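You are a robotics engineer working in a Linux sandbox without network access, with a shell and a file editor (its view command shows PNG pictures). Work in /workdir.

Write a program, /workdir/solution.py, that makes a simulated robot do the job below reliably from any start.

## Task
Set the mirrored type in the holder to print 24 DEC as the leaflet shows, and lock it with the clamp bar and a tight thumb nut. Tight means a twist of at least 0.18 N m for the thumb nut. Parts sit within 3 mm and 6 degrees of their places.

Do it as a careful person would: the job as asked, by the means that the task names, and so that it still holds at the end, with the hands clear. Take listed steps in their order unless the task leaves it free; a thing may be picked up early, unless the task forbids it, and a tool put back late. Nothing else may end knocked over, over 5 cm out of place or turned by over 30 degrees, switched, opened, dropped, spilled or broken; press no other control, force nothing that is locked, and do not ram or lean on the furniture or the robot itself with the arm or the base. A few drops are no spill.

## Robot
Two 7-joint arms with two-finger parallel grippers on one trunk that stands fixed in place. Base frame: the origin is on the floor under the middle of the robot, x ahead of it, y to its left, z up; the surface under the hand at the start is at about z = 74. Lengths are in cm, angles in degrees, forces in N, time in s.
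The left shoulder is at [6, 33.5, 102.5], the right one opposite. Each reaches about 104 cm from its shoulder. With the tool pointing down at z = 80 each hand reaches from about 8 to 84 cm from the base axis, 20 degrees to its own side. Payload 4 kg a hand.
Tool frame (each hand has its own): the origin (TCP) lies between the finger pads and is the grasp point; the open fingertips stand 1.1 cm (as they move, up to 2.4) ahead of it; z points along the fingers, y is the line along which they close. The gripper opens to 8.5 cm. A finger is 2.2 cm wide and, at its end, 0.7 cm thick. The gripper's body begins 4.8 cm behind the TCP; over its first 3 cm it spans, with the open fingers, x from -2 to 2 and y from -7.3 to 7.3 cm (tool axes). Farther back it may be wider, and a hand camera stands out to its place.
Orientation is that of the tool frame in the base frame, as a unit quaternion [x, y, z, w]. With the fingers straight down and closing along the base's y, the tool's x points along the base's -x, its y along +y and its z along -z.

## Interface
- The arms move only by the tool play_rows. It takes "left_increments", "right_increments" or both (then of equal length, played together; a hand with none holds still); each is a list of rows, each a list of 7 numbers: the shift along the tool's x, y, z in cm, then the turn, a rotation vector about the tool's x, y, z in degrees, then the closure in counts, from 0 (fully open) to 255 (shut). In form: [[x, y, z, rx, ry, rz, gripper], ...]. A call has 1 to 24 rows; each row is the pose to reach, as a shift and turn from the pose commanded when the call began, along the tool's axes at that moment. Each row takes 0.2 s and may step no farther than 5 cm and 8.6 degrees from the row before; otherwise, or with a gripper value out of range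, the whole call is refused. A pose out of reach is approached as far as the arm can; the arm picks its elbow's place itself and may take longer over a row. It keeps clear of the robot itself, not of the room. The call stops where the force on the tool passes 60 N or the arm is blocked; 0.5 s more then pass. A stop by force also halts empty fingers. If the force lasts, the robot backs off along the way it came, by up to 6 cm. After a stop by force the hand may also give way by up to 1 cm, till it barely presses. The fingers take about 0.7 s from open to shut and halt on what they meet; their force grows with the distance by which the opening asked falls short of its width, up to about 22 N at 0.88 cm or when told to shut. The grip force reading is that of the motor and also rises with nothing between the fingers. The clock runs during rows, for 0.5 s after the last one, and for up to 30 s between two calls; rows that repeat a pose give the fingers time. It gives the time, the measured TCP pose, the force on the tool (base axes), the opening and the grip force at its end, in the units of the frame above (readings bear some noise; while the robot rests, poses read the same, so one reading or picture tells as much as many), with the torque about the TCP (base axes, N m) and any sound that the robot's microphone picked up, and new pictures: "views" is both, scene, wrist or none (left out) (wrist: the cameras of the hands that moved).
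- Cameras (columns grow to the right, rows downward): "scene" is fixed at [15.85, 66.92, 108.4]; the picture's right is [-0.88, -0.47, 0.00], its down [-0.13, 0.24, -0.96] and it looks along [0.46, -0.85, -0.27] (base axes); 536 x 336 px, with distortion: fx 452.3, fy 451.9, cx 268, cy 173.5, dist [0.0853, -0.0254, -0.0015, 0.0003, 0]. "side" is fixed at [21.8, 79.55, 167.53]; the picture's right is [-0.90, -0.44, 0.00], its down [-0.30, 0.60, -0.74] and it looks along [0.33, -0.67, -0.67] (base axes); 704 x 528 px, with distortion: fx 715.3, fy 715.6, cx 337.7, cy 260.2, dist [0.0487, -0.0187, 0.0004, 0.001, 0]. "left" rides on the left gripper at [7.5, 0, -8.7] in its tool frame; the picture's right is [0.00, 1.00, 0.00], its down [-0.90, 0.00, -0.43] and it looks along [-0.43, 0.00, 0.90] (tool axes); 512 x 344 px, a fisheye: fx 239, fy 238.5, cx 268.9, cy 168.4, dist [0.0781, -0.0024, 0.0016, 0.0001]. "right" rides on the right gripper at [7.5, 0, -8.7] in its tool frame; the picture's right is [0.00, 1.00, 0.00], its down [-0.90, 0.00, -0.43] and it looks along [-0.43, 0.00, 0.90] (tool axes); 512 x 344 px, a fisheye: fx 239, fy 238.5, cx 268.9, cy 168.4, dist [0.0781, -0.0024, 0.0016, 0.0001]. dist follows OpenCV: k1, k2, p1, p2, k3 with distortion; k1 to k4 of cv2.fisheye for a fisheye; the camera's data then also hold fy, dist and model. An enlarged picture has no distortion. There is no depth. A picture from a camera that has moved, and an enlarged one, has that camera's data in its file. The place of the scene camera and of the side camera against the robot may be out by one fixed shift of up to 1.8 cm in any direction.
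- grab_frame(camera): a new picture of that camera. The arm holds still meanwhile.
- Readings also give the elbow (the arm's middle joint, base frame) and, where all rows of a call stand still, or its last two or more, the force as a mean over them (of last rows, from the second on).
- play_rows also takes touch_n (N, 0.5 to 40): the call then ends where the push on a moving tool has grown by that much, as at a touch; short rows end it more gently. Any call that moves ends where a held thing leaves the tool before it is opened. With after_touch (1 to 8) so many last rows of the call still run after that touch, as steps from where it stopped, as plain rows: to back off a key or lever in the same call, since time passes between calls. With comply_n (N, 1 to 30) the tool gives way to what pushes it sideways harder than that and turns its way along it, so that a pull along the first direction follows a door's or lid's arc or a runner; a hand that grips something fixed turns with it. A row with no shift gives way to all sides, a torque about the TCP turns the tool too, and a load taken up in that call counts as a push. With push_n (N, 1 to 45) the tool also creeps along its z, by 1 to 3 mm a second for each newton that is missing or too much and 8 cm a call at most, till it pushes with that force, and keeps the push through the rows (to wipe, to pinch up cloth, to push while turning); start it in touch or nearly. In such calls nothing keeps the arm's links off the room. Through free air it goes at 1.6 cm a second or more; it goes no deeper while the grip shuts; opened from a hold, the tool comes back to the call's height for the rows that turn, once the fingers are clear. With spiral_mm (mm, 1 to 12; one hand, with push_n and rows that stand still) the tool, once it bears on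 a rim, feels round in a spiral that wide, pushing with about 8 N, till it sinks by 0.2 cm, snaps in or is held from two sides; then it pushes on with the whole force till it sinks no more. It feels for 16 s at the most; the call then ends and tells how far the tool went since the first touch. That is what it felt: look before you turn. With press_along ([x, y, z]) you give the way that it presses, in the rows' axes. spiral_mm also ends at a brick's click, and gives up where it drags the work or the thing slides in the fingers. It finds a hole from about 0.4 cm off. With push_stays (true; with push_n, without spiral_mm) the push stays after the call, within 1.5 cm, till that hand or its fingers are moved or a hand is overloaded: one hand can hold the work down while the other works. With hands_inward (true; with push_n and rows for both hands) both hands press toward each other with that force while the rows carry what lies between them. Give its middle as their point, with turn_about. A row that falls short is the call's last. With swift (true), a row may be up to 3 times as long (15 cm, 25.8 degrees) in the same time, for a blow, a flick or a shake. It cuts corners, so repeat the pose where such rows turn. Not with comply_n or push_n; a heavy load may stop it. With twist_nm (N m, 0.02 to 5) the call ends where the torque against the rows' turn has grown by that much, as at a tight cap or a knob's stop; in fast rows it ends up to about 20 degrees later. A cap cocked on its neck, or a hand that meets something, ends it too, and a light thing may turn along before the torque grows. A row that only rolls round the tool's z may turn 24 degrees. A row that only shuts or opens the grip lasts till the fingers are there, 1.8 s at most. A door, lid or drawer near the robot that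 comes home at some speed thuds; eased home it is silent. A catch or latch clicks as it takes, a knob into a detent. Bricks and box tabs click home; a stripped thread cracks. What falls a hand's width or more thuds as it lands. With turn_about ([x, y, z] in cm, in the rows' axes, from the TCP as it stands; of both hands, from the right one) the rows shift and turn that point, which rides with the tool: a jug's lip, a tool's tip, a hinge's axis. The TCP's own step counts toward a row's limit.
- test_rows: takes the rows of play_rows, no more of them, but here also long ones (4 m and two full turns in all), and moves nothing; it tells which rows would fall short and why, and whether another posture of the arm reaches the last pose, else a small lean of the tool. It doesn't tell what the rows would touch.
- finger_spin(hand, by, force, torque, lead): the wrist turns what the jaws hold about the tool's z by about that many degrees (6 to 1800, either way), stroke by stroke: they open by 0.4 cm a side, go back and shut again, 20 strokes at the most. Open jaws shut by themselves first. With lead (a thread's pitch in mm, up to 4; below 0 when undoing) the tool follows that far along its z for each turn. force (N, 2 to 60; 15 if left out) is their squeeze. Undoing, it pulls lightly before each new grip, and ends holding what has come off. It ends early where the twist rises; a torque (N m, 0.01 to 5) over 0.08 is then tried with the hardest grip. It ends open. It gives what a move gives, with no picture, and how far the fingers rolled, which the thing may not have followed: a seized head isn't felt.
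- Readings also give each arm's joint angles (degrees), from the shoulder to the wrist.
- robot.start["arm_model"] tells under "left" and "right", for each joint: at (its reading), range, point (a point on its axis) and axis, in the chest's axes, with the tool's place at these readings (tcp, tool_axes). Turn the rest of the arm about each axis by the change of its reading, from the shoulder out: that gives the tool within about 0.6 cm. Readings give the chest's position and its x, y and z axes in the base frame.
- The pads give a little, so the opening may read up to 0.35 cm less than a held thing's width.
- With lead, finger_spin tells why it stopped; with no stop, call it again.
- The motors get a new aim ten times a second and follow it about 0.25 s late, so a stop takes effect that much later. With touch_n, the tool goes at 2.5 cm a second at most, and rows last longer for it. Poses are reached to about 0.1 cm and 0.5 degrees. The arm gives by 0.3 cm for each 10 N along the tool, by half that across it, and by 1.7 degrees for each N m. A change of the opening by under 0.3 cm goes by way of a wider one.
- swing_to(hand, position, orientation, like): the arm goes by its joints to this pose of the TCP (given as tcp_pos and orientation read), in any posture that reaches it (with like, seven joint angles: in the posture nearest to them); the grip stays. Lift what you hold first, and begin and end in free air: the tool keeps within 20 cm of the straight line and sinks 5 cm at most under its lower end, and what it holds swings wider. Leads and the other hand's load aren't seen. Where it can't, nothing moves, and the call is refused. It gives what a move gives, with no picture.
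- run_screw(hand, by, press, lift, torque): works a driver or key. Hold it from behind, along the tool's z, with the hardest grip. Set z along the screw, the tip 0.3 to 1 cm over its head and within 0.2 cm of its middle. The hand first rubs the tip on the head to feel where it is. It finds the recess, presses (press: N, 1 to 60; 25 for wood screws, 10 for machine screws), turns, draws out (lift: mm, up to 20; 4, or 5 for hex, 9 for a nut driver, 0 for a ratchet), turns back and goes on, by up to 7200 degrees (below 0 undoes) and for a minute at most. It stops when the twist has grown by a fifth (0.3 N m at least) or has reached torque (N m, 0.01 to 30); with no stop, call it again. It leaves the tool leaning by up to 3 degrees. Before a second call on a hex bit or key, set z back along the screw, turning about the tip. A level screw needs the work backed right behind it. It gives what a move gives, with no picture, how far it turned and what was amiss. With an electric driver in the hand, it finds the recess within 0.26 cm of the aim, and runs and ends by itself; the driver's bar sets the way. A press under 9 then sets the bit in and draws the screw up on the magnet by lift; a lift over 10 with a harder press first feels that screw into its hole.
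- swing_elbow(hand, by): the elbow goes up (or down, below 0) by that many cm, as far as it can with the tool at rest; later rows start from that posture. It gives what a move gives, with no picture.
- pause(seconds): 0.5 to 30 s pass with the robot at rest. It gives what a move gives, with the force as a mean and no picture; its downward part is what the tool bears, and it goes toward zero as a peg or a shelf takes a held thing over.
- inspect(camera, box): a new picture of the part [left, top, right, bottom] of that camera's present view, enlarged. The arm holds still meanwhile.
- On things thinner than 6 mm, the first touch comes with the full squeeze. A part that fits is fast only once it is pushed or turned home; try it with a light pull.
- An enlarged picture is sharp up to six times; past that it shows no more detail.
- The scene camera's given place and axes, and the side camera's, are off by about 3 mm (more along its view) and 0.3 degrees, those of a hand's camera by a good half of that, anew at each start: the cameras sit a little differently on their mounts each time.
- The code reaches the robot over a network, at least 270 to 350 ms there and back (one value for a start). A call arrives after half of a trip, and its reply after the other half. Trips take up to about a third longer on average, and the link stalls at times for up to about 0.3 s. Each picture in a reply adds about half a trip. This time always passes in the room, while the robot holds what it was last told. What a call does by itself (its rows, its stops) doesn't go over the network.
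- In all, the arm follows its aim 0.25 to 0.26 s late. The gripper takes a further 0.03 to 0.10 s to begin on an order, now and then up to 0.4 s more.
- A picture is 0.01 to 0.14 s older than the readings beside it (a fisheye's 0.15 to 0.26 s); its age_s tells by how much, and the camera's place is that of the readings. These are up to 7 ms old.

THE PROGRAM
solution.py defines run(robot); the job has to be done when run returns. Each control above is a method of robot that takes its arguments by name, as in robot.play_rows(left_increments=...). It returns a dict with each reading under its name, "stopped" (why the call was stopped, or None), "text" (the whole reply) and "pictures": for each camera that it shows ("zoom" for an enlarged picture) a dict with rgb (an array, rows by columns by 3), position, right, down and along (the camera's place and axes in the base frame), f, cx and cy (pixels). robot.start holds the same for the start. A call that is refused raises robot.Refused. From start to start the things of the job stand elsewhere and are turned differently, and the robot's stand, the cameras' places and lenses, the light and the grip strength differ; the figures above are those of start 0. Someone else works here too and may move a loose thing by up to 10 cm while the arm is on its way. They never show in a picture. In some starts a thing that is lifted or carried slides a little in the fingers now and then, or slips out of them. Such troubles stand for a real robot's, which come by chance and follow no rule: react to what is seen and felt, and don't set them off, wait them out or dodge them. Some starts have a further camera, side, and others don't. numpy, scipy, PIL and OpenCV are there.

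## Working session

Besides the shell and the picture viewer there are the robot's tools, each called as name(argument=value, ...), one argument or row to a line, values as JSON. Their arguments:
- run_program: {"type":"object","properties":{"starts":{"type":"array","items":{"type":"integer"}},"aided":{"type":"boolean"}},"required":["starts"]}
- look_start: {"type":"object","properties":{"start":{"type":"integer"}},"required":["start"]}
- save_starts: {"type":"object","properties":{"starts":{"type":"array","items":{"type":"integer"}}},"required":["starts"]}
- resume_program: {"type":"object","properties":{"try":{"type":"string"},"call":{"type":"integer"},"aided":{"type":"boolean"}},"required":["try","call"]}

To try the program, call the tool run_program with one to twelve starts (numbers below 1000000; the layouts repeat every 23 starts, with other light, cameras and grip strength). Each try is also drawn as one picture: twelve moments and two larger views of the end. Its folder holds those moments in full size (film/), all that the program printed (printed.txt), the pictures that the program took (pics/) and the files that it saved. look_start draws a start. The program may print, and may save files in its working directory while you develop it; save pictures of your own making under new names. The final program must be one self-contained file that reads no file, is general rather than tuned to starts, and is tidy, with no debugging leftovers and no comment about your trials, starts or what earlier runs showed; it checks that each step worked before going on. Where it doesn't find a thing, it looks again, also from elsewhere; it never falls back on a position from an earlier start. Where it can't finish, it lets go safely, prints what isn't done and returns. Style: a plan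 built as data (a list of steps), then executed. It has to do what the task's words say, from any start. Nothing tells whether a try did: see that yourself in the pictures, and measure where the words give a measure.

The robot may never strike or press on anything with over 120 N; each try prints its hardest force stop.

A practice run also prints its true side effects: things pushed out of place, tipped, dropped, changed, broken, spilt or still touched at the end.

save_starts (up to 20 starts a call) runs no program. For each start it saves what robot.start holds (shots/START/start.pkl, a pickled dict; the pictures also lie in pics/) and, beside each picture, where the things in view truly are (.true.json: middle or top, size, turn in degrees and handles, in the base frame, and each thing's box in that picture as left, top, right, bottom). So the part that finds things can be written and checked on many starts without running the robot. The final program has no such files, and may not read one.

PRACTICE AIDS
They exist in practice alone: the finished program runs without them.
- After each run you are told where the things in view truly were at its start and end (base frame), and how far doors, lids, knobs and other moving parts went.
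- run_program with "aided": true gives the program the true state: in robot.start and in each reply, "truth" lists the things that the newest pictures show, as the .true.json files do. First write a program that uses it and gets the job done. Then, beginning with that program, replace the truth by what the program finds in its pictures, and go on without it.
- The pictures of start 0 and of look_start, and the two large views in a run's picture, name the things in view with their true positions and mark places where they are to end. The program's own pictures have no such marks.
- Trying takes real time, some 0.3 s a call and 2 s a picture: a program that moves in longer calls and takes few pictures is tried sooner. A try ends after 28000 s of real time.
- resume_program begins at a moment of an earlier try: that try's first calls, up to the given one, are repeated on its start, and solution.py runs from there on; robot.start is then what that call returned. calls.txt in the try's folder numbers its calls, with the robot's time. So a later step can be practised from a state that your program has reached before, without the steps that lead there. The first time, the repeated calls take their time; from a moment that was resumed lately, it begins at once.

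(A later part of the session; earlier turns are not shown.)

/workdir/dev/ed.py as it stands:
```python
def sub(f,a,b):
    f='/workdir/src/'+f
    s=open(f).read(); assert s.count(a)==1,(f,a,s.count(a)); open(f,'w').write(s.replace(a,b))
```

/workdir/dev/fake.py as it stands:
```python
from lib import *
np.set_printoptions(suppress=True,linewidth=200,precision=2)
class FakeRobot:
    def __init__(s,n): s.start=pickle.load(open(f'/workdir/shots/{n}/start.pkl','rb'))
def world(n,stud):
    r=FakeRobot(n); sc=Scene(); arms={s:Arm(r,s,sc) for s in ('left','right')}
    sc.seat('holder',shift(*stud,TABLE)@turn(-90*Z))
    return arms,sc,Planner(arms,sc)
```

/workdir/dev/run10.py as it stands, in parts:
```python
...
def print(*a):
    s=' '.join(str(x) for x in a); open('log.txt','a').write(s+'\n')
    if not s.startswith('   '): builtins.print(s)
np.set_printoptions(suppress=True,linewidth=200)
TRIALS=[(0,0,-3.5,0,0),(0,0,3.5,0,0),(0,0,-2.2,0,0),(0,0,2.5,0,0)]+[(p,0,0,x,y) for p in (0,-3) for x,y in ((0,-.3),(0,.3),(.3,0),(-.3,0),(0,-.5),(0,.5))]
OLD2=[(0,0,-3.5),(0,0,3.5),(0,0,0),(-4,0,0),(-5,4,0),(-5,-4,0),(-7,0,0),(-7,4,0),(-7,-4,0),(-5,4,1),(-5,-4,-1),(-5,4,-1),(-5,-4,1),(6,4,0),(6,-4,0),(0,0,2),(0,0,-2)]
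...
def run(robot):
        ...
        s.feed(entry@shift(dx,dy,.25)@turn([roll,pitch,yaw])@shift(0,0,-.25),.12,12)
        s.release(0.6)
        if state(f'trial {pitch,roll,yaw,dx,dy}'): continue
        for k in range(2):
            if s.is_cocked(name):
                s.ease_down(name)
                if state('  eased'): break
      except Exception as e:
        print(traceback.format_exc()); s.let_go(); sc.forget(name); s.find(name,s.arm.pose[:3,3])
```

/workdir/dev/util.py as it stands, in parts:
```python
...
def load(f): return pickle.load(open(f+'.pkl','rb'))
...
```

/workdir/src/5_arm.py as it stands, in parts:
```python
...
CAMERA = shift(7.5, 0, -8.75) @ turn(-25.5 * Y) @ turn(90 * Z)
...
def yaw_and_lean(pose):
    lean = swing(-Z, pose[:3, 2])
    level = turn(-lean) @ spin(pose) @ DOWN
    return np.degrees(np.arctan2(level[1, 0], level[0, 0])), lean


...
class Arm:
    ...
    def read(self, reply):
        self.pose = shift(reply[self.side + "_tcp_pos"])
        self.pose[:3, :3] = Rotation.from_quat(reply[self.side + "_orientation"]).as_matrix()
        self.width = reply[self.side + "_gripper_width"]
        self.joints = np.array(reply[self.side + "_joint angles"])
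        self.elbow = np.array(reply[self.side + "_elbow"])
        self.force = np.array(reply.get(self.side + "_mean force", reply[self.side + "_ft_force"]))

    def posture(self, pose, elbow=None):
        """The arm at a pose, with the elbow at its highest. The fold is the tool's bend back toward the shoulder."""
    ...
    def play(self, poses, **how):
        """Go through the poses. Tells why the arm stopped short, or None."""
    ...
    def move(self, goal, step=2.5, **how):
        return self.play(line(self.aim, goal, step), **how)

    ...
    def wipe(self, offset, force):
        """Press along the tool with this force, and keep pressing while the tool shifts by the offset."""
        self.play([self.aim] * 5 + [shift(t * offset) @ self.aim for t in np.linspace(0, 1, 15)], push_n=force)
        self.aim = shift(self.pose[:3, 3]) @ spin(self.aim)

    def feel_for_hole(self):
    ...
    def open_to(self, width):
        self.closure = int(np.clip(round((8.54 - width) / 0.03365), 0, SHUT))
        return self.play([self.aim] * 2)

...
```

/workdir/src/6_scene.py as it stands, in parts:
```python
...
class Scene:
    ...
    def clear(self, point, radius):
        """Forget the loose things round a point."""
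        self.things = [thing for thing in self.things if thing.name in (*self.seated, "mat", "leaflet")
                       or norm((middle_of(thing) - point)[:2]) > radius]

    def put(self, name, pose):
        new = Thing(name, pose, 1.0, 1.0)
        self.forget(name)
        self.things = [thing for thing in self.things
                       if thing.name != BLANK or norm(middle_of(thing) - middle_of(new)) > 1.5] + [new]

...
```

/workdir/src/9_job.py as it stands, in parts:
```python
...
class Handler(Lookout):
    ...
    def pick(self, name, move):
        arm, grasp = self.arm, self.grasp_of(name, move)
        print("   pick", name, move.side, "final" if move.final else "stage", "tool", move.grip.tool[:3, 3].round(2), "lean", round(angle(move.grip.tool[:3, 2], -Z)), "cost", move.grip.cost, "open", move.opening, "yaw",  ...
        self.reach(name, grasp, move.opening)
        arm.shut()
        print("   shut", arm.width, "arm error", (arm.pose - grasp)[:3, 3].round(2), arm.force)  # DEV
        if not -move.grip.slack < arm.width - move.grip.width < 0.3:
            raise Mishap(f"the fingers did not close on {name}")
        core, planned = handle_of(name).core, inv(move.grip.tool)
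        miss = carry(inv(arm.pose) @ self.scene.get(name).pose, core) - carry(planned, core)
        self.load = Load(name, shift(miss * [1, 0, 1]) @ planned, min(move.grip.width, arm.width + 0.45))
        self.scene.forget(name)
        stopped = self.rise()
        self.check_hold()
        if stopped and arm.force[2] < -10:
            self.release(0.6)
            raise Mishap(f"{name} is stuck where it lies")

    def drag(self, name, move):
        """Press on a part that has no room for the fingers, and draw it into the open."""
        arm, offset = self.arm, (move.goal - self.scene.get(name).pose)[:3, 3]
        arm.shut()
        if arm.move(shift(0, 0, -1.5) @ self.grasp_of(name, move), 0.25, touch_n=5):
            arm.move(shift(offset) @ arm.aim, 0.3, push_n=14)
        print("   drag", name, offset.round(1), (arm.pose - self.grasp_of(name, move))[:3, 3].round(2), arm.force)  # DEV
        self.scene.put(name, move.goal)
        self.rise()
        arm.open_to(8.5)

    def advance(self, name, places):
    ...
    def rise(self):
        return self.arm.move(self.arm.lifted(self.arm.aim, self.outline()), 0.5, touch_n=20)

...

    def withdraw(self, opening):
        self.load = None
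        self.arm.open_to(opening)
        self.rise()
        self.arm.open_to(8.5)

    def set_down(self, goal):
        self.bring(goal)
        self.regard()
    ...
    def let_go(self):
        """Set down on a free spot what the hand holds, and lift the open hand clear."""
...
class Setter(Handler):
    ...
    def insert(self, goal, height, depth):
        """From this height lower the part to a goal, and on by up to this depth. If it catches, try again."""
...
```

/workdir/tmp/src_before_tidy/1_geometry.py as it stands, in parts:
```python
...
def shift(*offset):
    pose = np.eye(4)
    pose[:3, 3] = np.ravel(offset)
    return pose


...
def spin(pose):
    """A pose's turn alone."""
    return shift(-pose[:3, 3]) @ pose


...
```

```bash
cd /workdir && cp tmp/final_v2.py solution.py && sed -n '/^trial/,$p' runs/039_start40/log.txt | grep -v -e '^  File' -e '^    ' -e Traceback -e '^$' | cut -c1-170 | head -60
```

```text
trial (0, 0, -3.5, 0, 0) NOT [-0.02  0.04  0.93] [-0.2  0.7 -3.1]
   ease [-5.34  0.41  4.58] [-1.  -0.4  0.4]
   ease aside 0.33 [-5.36  0.23  4.59] [4.2 0.2 8. ]
   seat bar 58 [-0.02  0.01  0.05] [-0.  -0.1  0.4] miss 0.06 q 0.8 0.99
  eased seated [0. 0. 0.] [-0. -0.  0.]
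<run_path>.Mishap: the left arm stopped on its way: the pose is out of reach
   on holder bar 64 [61.6  7.5 77.2] [-0.    0.01  1.  ] 0.77 0.81
   measure bar 67 [61.67  7.51 77.32] moved [ 0.03 -0.03  0.13] [-0.  1.  0.] q 0.84 0.98
   pick bar left final tool [1.2  0.   2.57] lean 0 cost 2 open 5.8 yaw 90 [ 62.  59.  59. -65.] 0.5
   settle [-0.05 -0.05 -0.09] [ 0.2  0.1 -0.1]
   shut 3.8 arm error [ 0.05 -0.07  0.09] [-0.03 -0.16  0.18]
   firm/loose 0.79 0.88
   in hand 70 [ 0.03 -0.    0.09] [ 0.  -1.2 -0.1] q 0.88 0.65 w 3.8
<run_path>.Mishap: bar has shifted in the fingers
   firm/loose 0.89 0.89
   in hand 71 [-0. -0.  0.] [ 0.  0. -0.] q 0.89 0.65 w 3.8
   firm/loose 0.93 0.95
   in hand 72 [-0.01 -0.    0.01] [ 0.  -0.1 -0. ] q 0.93 0.65 w 3.8
   feed [  4.55 -17.65   0.6 ] left [-0.09  0.06  0.06] F [ 0.1  1.  -4.7] None
   feed [  4.55 -17.65  -0.6 ] left [-0.01  0.1   0.68] F [-0.2 -0.3 -1.7] stopped in row 7 (left hand): 
   feed [  4.55 -17.65  -0.6 ] left [-0.01  0.1   0.68] F [-0.1  0.7 -4.6] stopped in row 3 (left hand): 
   seen 74 bar [44.1  3.  74.6] 0.93 1.0
   measure bar 75 [44.1   3.01 74.67] moved [0.01 0.   0.04] [ 0.  2. -0.] q 0.85 1.0
   pick bar left final tool [1.2  0.   2.57] lean 0 cost 2 open 5.8 yaw 90 [ 49.  37.  37. -53.] 0.5
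   settle [0.06 0.05 0.1 ] [ 0.1  0.1 -0. ]
   shut 3.79 arm error [ 0.07 -0.03  0.09] [-0.54 -0.31  0.35]
   firm/loose 0.81 0.89
   in hand 78 [-0.02 -0.    0.05] [-0.  -1.6 -0. ] q 0.89 0.64 w 3.79
<run_path>.Mishap: bar has shifted in the fingers
   firm/loose 0.9 0.9
   in hand 79 [-0.  0.  0.] [-0. -0.  0.] q 0.9 0.64 w 3.79
   firm/loose 0.92 0.94
   in hand 80 [-0.01 -0.    0.01] [-0.  -0.1 -0. ] q 0.92 0.64 w 3.79
   feed [  4.55 -17.65   0.6 ] left [ 0.05 -0.   -0.03] F [ 0.2 -0.2 -4.3] None
   feed [  4.55 -17.65  -0.6 ] left [-0.05 -0.05  0.65] F [-0.5 -0.2 -3.6] stopped in row 6 (left hand): 
   feed [  4.55 -17.65  -0.6 ] left [0.01 0.11 0.65] F [-0.5  0.3 -2.4] stopped in row 3 (left hand): 
   feed [  4.55 -17.65  -0.6 ] left [-0.09 -0.    0.66] F [-0.5 -0.8 -2. ] stopped in row 2 (left hand): 
   feed [  4.55 -17.65  -0.6 ] left [-0.06 -0.    0.65] F [ 0.4 -0.7 -3.9] stopped in row 2 (left hand): 
   seen 82 bar [44.   3.1 74.6] 0.93 1.0
   measure bar 83 [44.01  3.05 74.7 ] moved [ 0.03 -0.05  0.09] [ 0.  1. -0.] q 0.86 1.0
   pick bar left final tool [1.2  0.   2.57] lean 0 cost 2 open 5.8 yaw 90 [ 49.  38.  38. -51.] 0.5
   settle [-0.08  0.15  0.11] [-0.2  0.4 -0. ]
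   settle [ 0.01  0.06 -0.01] [-0.2  0.5  0.1]
   settle [-0.01 -0.03 -0.03] [ 0.4 -0.4  0.1]
   settle [-0.07 -0.04  0.09] [ 0.   0.1 -0.5]
   shut 3.81 arm error [-0.12  0.12  0.06] [-0.08 -0.05  0.09]
   firm/loose 0.87 0.9
   in hand 86 [-0.02  0.    0.01] [-0.  -0.1 -0. ] q 0.87 0.66 w 3.81
<run_path>.Mishap: bar has shifted in the fingers
   firm/loose 0.87 0.89
   in hand 87 [-0.01  0.    0.01] [ 0.  -0.1 -0. ] q 0.87 0.66 w 3.81
   firm/loose 0.86 0.94
   in hand 88 [-0.01  0.    0.01] [ 0.  -0.1  0. ] q 0.86 0.66 w 3.81
   feed [  4.55 -17.65   0.6 ] left [-0.07 -0.07  0.04] F [-0.6  0.1 -4.7] None
   feed [  4.55 -17.65  -0.6 ] left [-0.1  -0.09  0.76] F [ 0.3  0.2 -3.8] stopped in row 5 (left hand): 
   feed [  4.55 -17.65  -0.6 ] left [-0.09 -0.09  0.72] F [ 0.3  0.4 -3.8] stopped in row 2 (left hand): 
   seen 90 bar [43.9  3.1 74.6] 0.93 1.0
   measure bar 91 [43.9   3.06 74.7 ] moved [ 0.01 -0.06  0.09] [ 0.  1. -0.] q 0.87 1.0
   pick bar left final tool [1.2  0.   2.57] lean 0 cost 2 open 5.8 yaw 89 [ 49.  38.  38. -52.] 0.5
   settle [ 0.04  0.05 -0.01] [-0.4 -0.1  0.4]
```

```bash
cd /workdir && sed -n '/eased seated/,/out of reach/p' runs/039_start40/log.txt | cut -c1-150 | head -24; python - <<'EOF'
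import pickle,numpy as np,sys
sys.path.insert(0,'/workdir/dev')
from fake import *
arms,sc,pl=world(0,(61.7,7.5)); a=arms['left']
for n in range(54,66):
    p=pickle.load(open(f'/workdir/runs/039_start40/v{n:03d}.pkl','rb')); P=p['pose']
    cam=(P@CAMERA)[:3,3]
    print(n,P[:3,3],'yaw/lean',round(yaw_and_lean(P)[0],1),yaw_and_lean(P)[1].round(1),'dist',round(norm(cam-p['target']),2),np.round(a.posture(P)[:4]))
EOF
```

```text
  eased seated [0. 0. 0.] [-0. -0.  0.]
Traceback (most recent call last):
  File "solution.py", line 1855, in run
    s.measure(name,s.hover_for(name,mv)); s.pick(name,mv)
    ~~~~~~~~~^^^^^^^^^^^^^^^^^^^^^^^^^^^
  File "solution.py", line 1385, in measure
    self.travel(arm, hover)
    ~~~~~~~~~~~^^^^^^^^^^^^
  File "solution.py", line 1019, in travel
    raise Mishap(f"the {arm.side} arm stopped on its way: {stopped}")
<run_path>.Mishap: the left arm stopped on its way: the pose is out of reach
54 [61.78 15.06 94.36] yaw/lean 89.9 [-0.2  0.   0. ] dist 25.58 [ 63.  75.  75. -72.]
55 [59.88 15.09 92.89] yaw/lean 89.9 [-0.2  0.   0. ] dist 25.11 [ 61.  70.  70. -71.]
56 [58.83 20.16 90.1 ] yaw/lean 29.7 [ -6.1 -12.4   0. ] dist 24.94 [  51.   41.   41. -141.]
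57 [58.87  0.92 90.31] yaw/lean 29.8 [ -6.  -12.3   0. ] dist 24.96 [  58.   49.   49. -117.]
58 [61.21  4.65 91.53] yaw/lean 89.9 [-0.  -0.1  0. ] dist 24.98 [ 65.  76.  76. -62.]
59 [61.23 15.1  93.76] yaw/lean 89.9 [-0.  -0.1  0. ] dist 24.96 [ 62.  73.  73. -72.]
60 [61.28 15.03 91.16] yaw/lean 89.9 [-0.  -0.1  0. ] dist 22.82 [ 61.  69.  69. -72.]
61 [61.28 15.03 91.17] yaw/lean 89.9 [-0.  -0.1  0. ] dist 22.83 [ 61.  69.  69. -72.]
62 [41.99 45.59 96.24] yaw/lean 89.8 [ 0.1 -0.1  0. ] dist 29.98 [  45.   59.   59. -109.]
63 [35.   48.42 94.55] yaw/lean 69.9 [-0.2 -0.2  0. ] dist 30.09 [  40.   54.   54. -138.]
64 [62.41 14.38 92.63] yaw/lean 70.0 [-0.2 -0.1  0. ] dist 24.84 [ 63.  73.  73. -91.]
65 [58.91 20.16 90.15] yaw/lean 29.9 [ -6.2 -12.7   0. ] dist 24.94 [  50.   41.   41. -141.]
```

```bash
cd /workdir/dev && python - <<'EOF'
from ed import sub
sub('5_arm.py','''        self.play([self.aim] * 5 + [shift(t * offset) @ self.aim for t in np.linspace(0, 1, 15)], push_n=force)
        self.aim = shift(self.pose[:3, 3]) @ spin(self.aim)
''','''        self.play([self.aim] * 5 + [shift(t * offset) @ self.aim for t in np.linspace(0, 1, 15)], push_n=force)
''')
sub('9_job.py','''        self.scene.put(name, move.goal)
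        self.rise()
        arm.open_to(8.5)
''','''        self.scene.put(name, move.goal)
        self.withdraw(0)
''')
sub('9_job.py','''  # DEV
        self.rise()
        arm.open_to(8.5)

    def set_nut''','''  # DEV
        self.withdraw(0)

    def set_nut''')
sub('9_job.py','''    def withdraw(self, opening):
        self.load = None
        self.arm.open_to(opening)
        self.rise()
        self.arm.open_to(8.5)
''','''    def withdraw(self, opening):
        """Lift the empty hand clear. Pressing shifts the arm's aim, so that is then taken afresh from the reading."""
        arm, self.load = self.arm, None
        arm.open_to(opening)
        self.rise()
        arm.open_to(8.5)
        arm.aim = shift(arm.pose[:3, 3]) @ spin(arm.aim)
''')
s=open('run10.py').read()
s=s.replace("TRIALS=[(0,0,-3.5,0,0),(0,0,3.5,0,0),(0,0,-2.2,0,0),(0,0,2.5,0,0)]+[(p,0,0,x,y) for p in (0,-3) for x,y in ((0,-.3),(0,.3),(.3,0),(-.3,0),(0,-.5),(0,.5))]",
 "TRIALS=[(0,0,3.5,0,0),(0,0,-2.5,0,0),(0,0,-4.5,0,0)]+[(p,0,0,x,y) for p in (-2,) for x,y in ((0,-.3),(0,.3),(.3,0),(-.3,0),(0,-.5),(0,.5))]")
s=s.replace("print(traceback.format_exc()); s.let_go()","print('trouble',e); s.arm.missed.clear(); s.let_go()")
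assert '-4.5' in s
open('run10.py','w').write(s)
EOF
./build.sh dev/run10.py
```

```text
(no output)
```

run_program(
  starts=[40],
)

```text
start 40: the program ran to its end; ended at 747 s after 407 calls; force stops 0; side effects: none; picture: runs/040_start40/film.png
truly, at the start (base frame, cm): letter c block middle [52.4, 14.1, 75.5], turned -148.0 degrees; letter d block middle [72.9, 10.4, 75.5], turned 148.0 degrees; letter e block middle [64.6, 20.2, 75.1], turned 150.0 degrees; figure two block middle [42.2, -21.3, 75.5], turned -72.0 degrees; blank spacer middle [49.6, -9.5, 75.6], turned -162.0 degrees; figure four block middle [67.0, -7.0, 75.5], turned -127.0 degrees; clamp bar middle [44.6, 7.0, 74.5], turned -105.0 degrees; thumb nut middle [68.1, 7.8, 75.3], turned -173.0 degrees; letter n block middle [55.3, 38.5, 76.1], turned -87.0 degrees; figure five block middle [55.3, -11.5, 76.1], turned -87.0 degrees; letter a block middle [55.3, 26.5, 76.1], turned -88.0 degrees; figure six block middle [61.9, -20.5, 76.1], turned -85.0 degrees
truly, at the end (base frame, cm): letter c block middle [58.8, 12.8, 77.1], turned -92.0 degrees; letter d block middle [72.9, 10.4, 75.5], turned 148.0 degrees; letter e block middle [58.8, 10.4, 77.1], turned -90.0 degrees; figure two block middle [42.2, -21.3, 75.5], turned -72.0 degrees; blank spacer middle [49.6, -9.5, 75.6], turned -162.0 degrees; figure four block middle [67.0, -7.0, 75.5], turned -127.0 degrees; clamp bar middle [61.7, 7.4, 77.2], turned -90.0 degrees; thumb nut middle [68.1, 7.8, 75.3], turned -173.0 degrees; letter a block middle [55.3, 26.5, 76.1], turned -88.0 degrees; letter n block middle [55.3, 38.5, 76.1], turned -87.0 degrees; leaflet middle [90.5, 9.3, 87.3], turned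 -92.0 degrees; figure five block middle [55.3, -11.5, 76.1], turned -87.0 degrees; figure six block middle [61.9, -20.5, 76.1], turned -85.0 degrees
trial (0, 0, 3.5, 0, 0) seated [ 0. -0.  0.] [-0. -0.  0.]
trial (0, 0, -2.5, 0, 0) NOT [-0.01  0.02  0.92] [-0.2  0.4 -3.3]
  eased seated [ 0. -0.  0.] [-0. -0. -0.]
trial (0, 0, -4.5, 0, 0) NOT [0.05 0.02 0.95] [-0.1  0.8 -4.9]
  eased NOT [-0.   -0.03  0.95] [ 0.4  0.1 -2.3]
  eased seated [ 0. -0.  0.] [-0. -0. -0.]
trial (-2, 0, 0, 0, -0.3) seated [ 0. -0.  0.] [-0. -0.  0.]
trial (-2, 0, 0, 0, 0.3) seated [ 0. -0.  0.] [-0. -0.  0.]
trial (-2, 0, 0, 0.3, 0) seated [ 0. -0.  0.] [-0. -0.  0.]
trial (-2, 0, 0, -0.3, 0) seated [ 0. -0.  0.] [-0. -0.  0.]
trial (-2, 0, 0, 0, -0.5) seated [ 0. -0.  0.] [-0. -0.  0.]
trial (-2, 0, 0, 0, 0.5) seated [ 0. -0.  0.] [-0. -0.  0.]
```

```bash
cd /workdir; cp tmp/final_v2.py solution.py; grep -e " ease" -e trial runs/040_start40/log.txt | cut -c1-130; grep -B1 "seat bar" runs/040_start40/log.txt | grep feed | cut -c1-110
```

```text
trial (0, 0, 3.5, 0, 0) seated [ 0. -0.  0.] [-0. -0.  0.]
trial (0, 0, -2.5, 0, 0) NOT [-0.01  0.02  0.92] [-0.2  0.4 -3.3]
   ease [-5.47  0.27  4.58] [ 0.1 -0.5 -0.8]
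   ease aside 0.33 [-5.47  0.05  4.58] [ 3.2 -0.4  7. ]
  eased seated [ 0. -0.  0.] [-0. -0. -0.]
trial (0, 0, -4.5, 0, 0) NOT [0.05 0.02 0.95] [-0.1  0.8 -4.9]
   ease [-5.26  0.63  4.59] [-0.6  0.4 -0.5]
   ease aside 0.49 [-5.27  0.24  4.58] [4.4 0.2 8.1]
  eased NOT [-0.   -0.03  0.95] [ 0.4  0.1 -2.3]
   ease [-5.35  0.04  4.59] [0.3 0.3 0.5]
   ease aside 0.18 [-5.34  0.04  4.59] [-0.2  1.   8. ]
  eased seated [ 0. -0.  0.] [-0. -0. -0.]
trial (-2, 0, 0, 0, -0.3) seated [ 0. -0.  0.] [-0. -0.  0.]
trial (-2, 0, 0, 0, 0.3) seated [ 0. -0.  0.] [-0. -0.  0.]
trial (-2, 0, 0, 0.3, 0) seated [ 0. -0.  0.] [-0. -0.  0.]
trial (-2, 0, 0, -0.3, 0) seated [ 0. -0.  0.] [-0. -0.  0.]
trial (-2, 0, 0, 0, -0.5) seated [ 0. -0.  0.] [-0. -0.  0.]
trial (-2, 0, 0, 0, 0.5) seated [ 0. -0.  0.] [-0. -0.  0.]
   feed [-0.    0.    4.27] left [ 0.    0.1  -0.04] F [-1.4  0.6 -4.1] None
   feed [-0.    0.    4.27] left [-0.06  0.08  0.11] F [ 0.5 -1.2 -4.6] None
   feed [-0.    0.    4.27] left [0.05 0.05 0.24] F [-0.3  0.6 -4.9] None
   feed [ 0.01 -0.3   4.27] left [-0.05  0.27  0.03] F [ 0.2  2.8 -5.7] None
   feed [0.01 0.3  4.27] left [ 0.04 -0.2  -0.08] F [ 0.3 -2.6 -4.9] None
   feed [ 0.31 -0.    4.27] left [-0.27  0.01  0.05] F [-1.9  0.2 -4. ] None
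   feed [-0.29 -0.    4.27] left [0.27 0.05 0.02] F [ 3.4  0.7 -4.4] None
   feed [ 0.01 -0.5   4.27] left [-0.07  0.48  0.04] F [-0.2  8.5 -8.5] None
   feed [0.01 0.5  4.27] left [ 0.03 -0.38 -0.1 ] F [-1.3 -5.  -3.8] None
```

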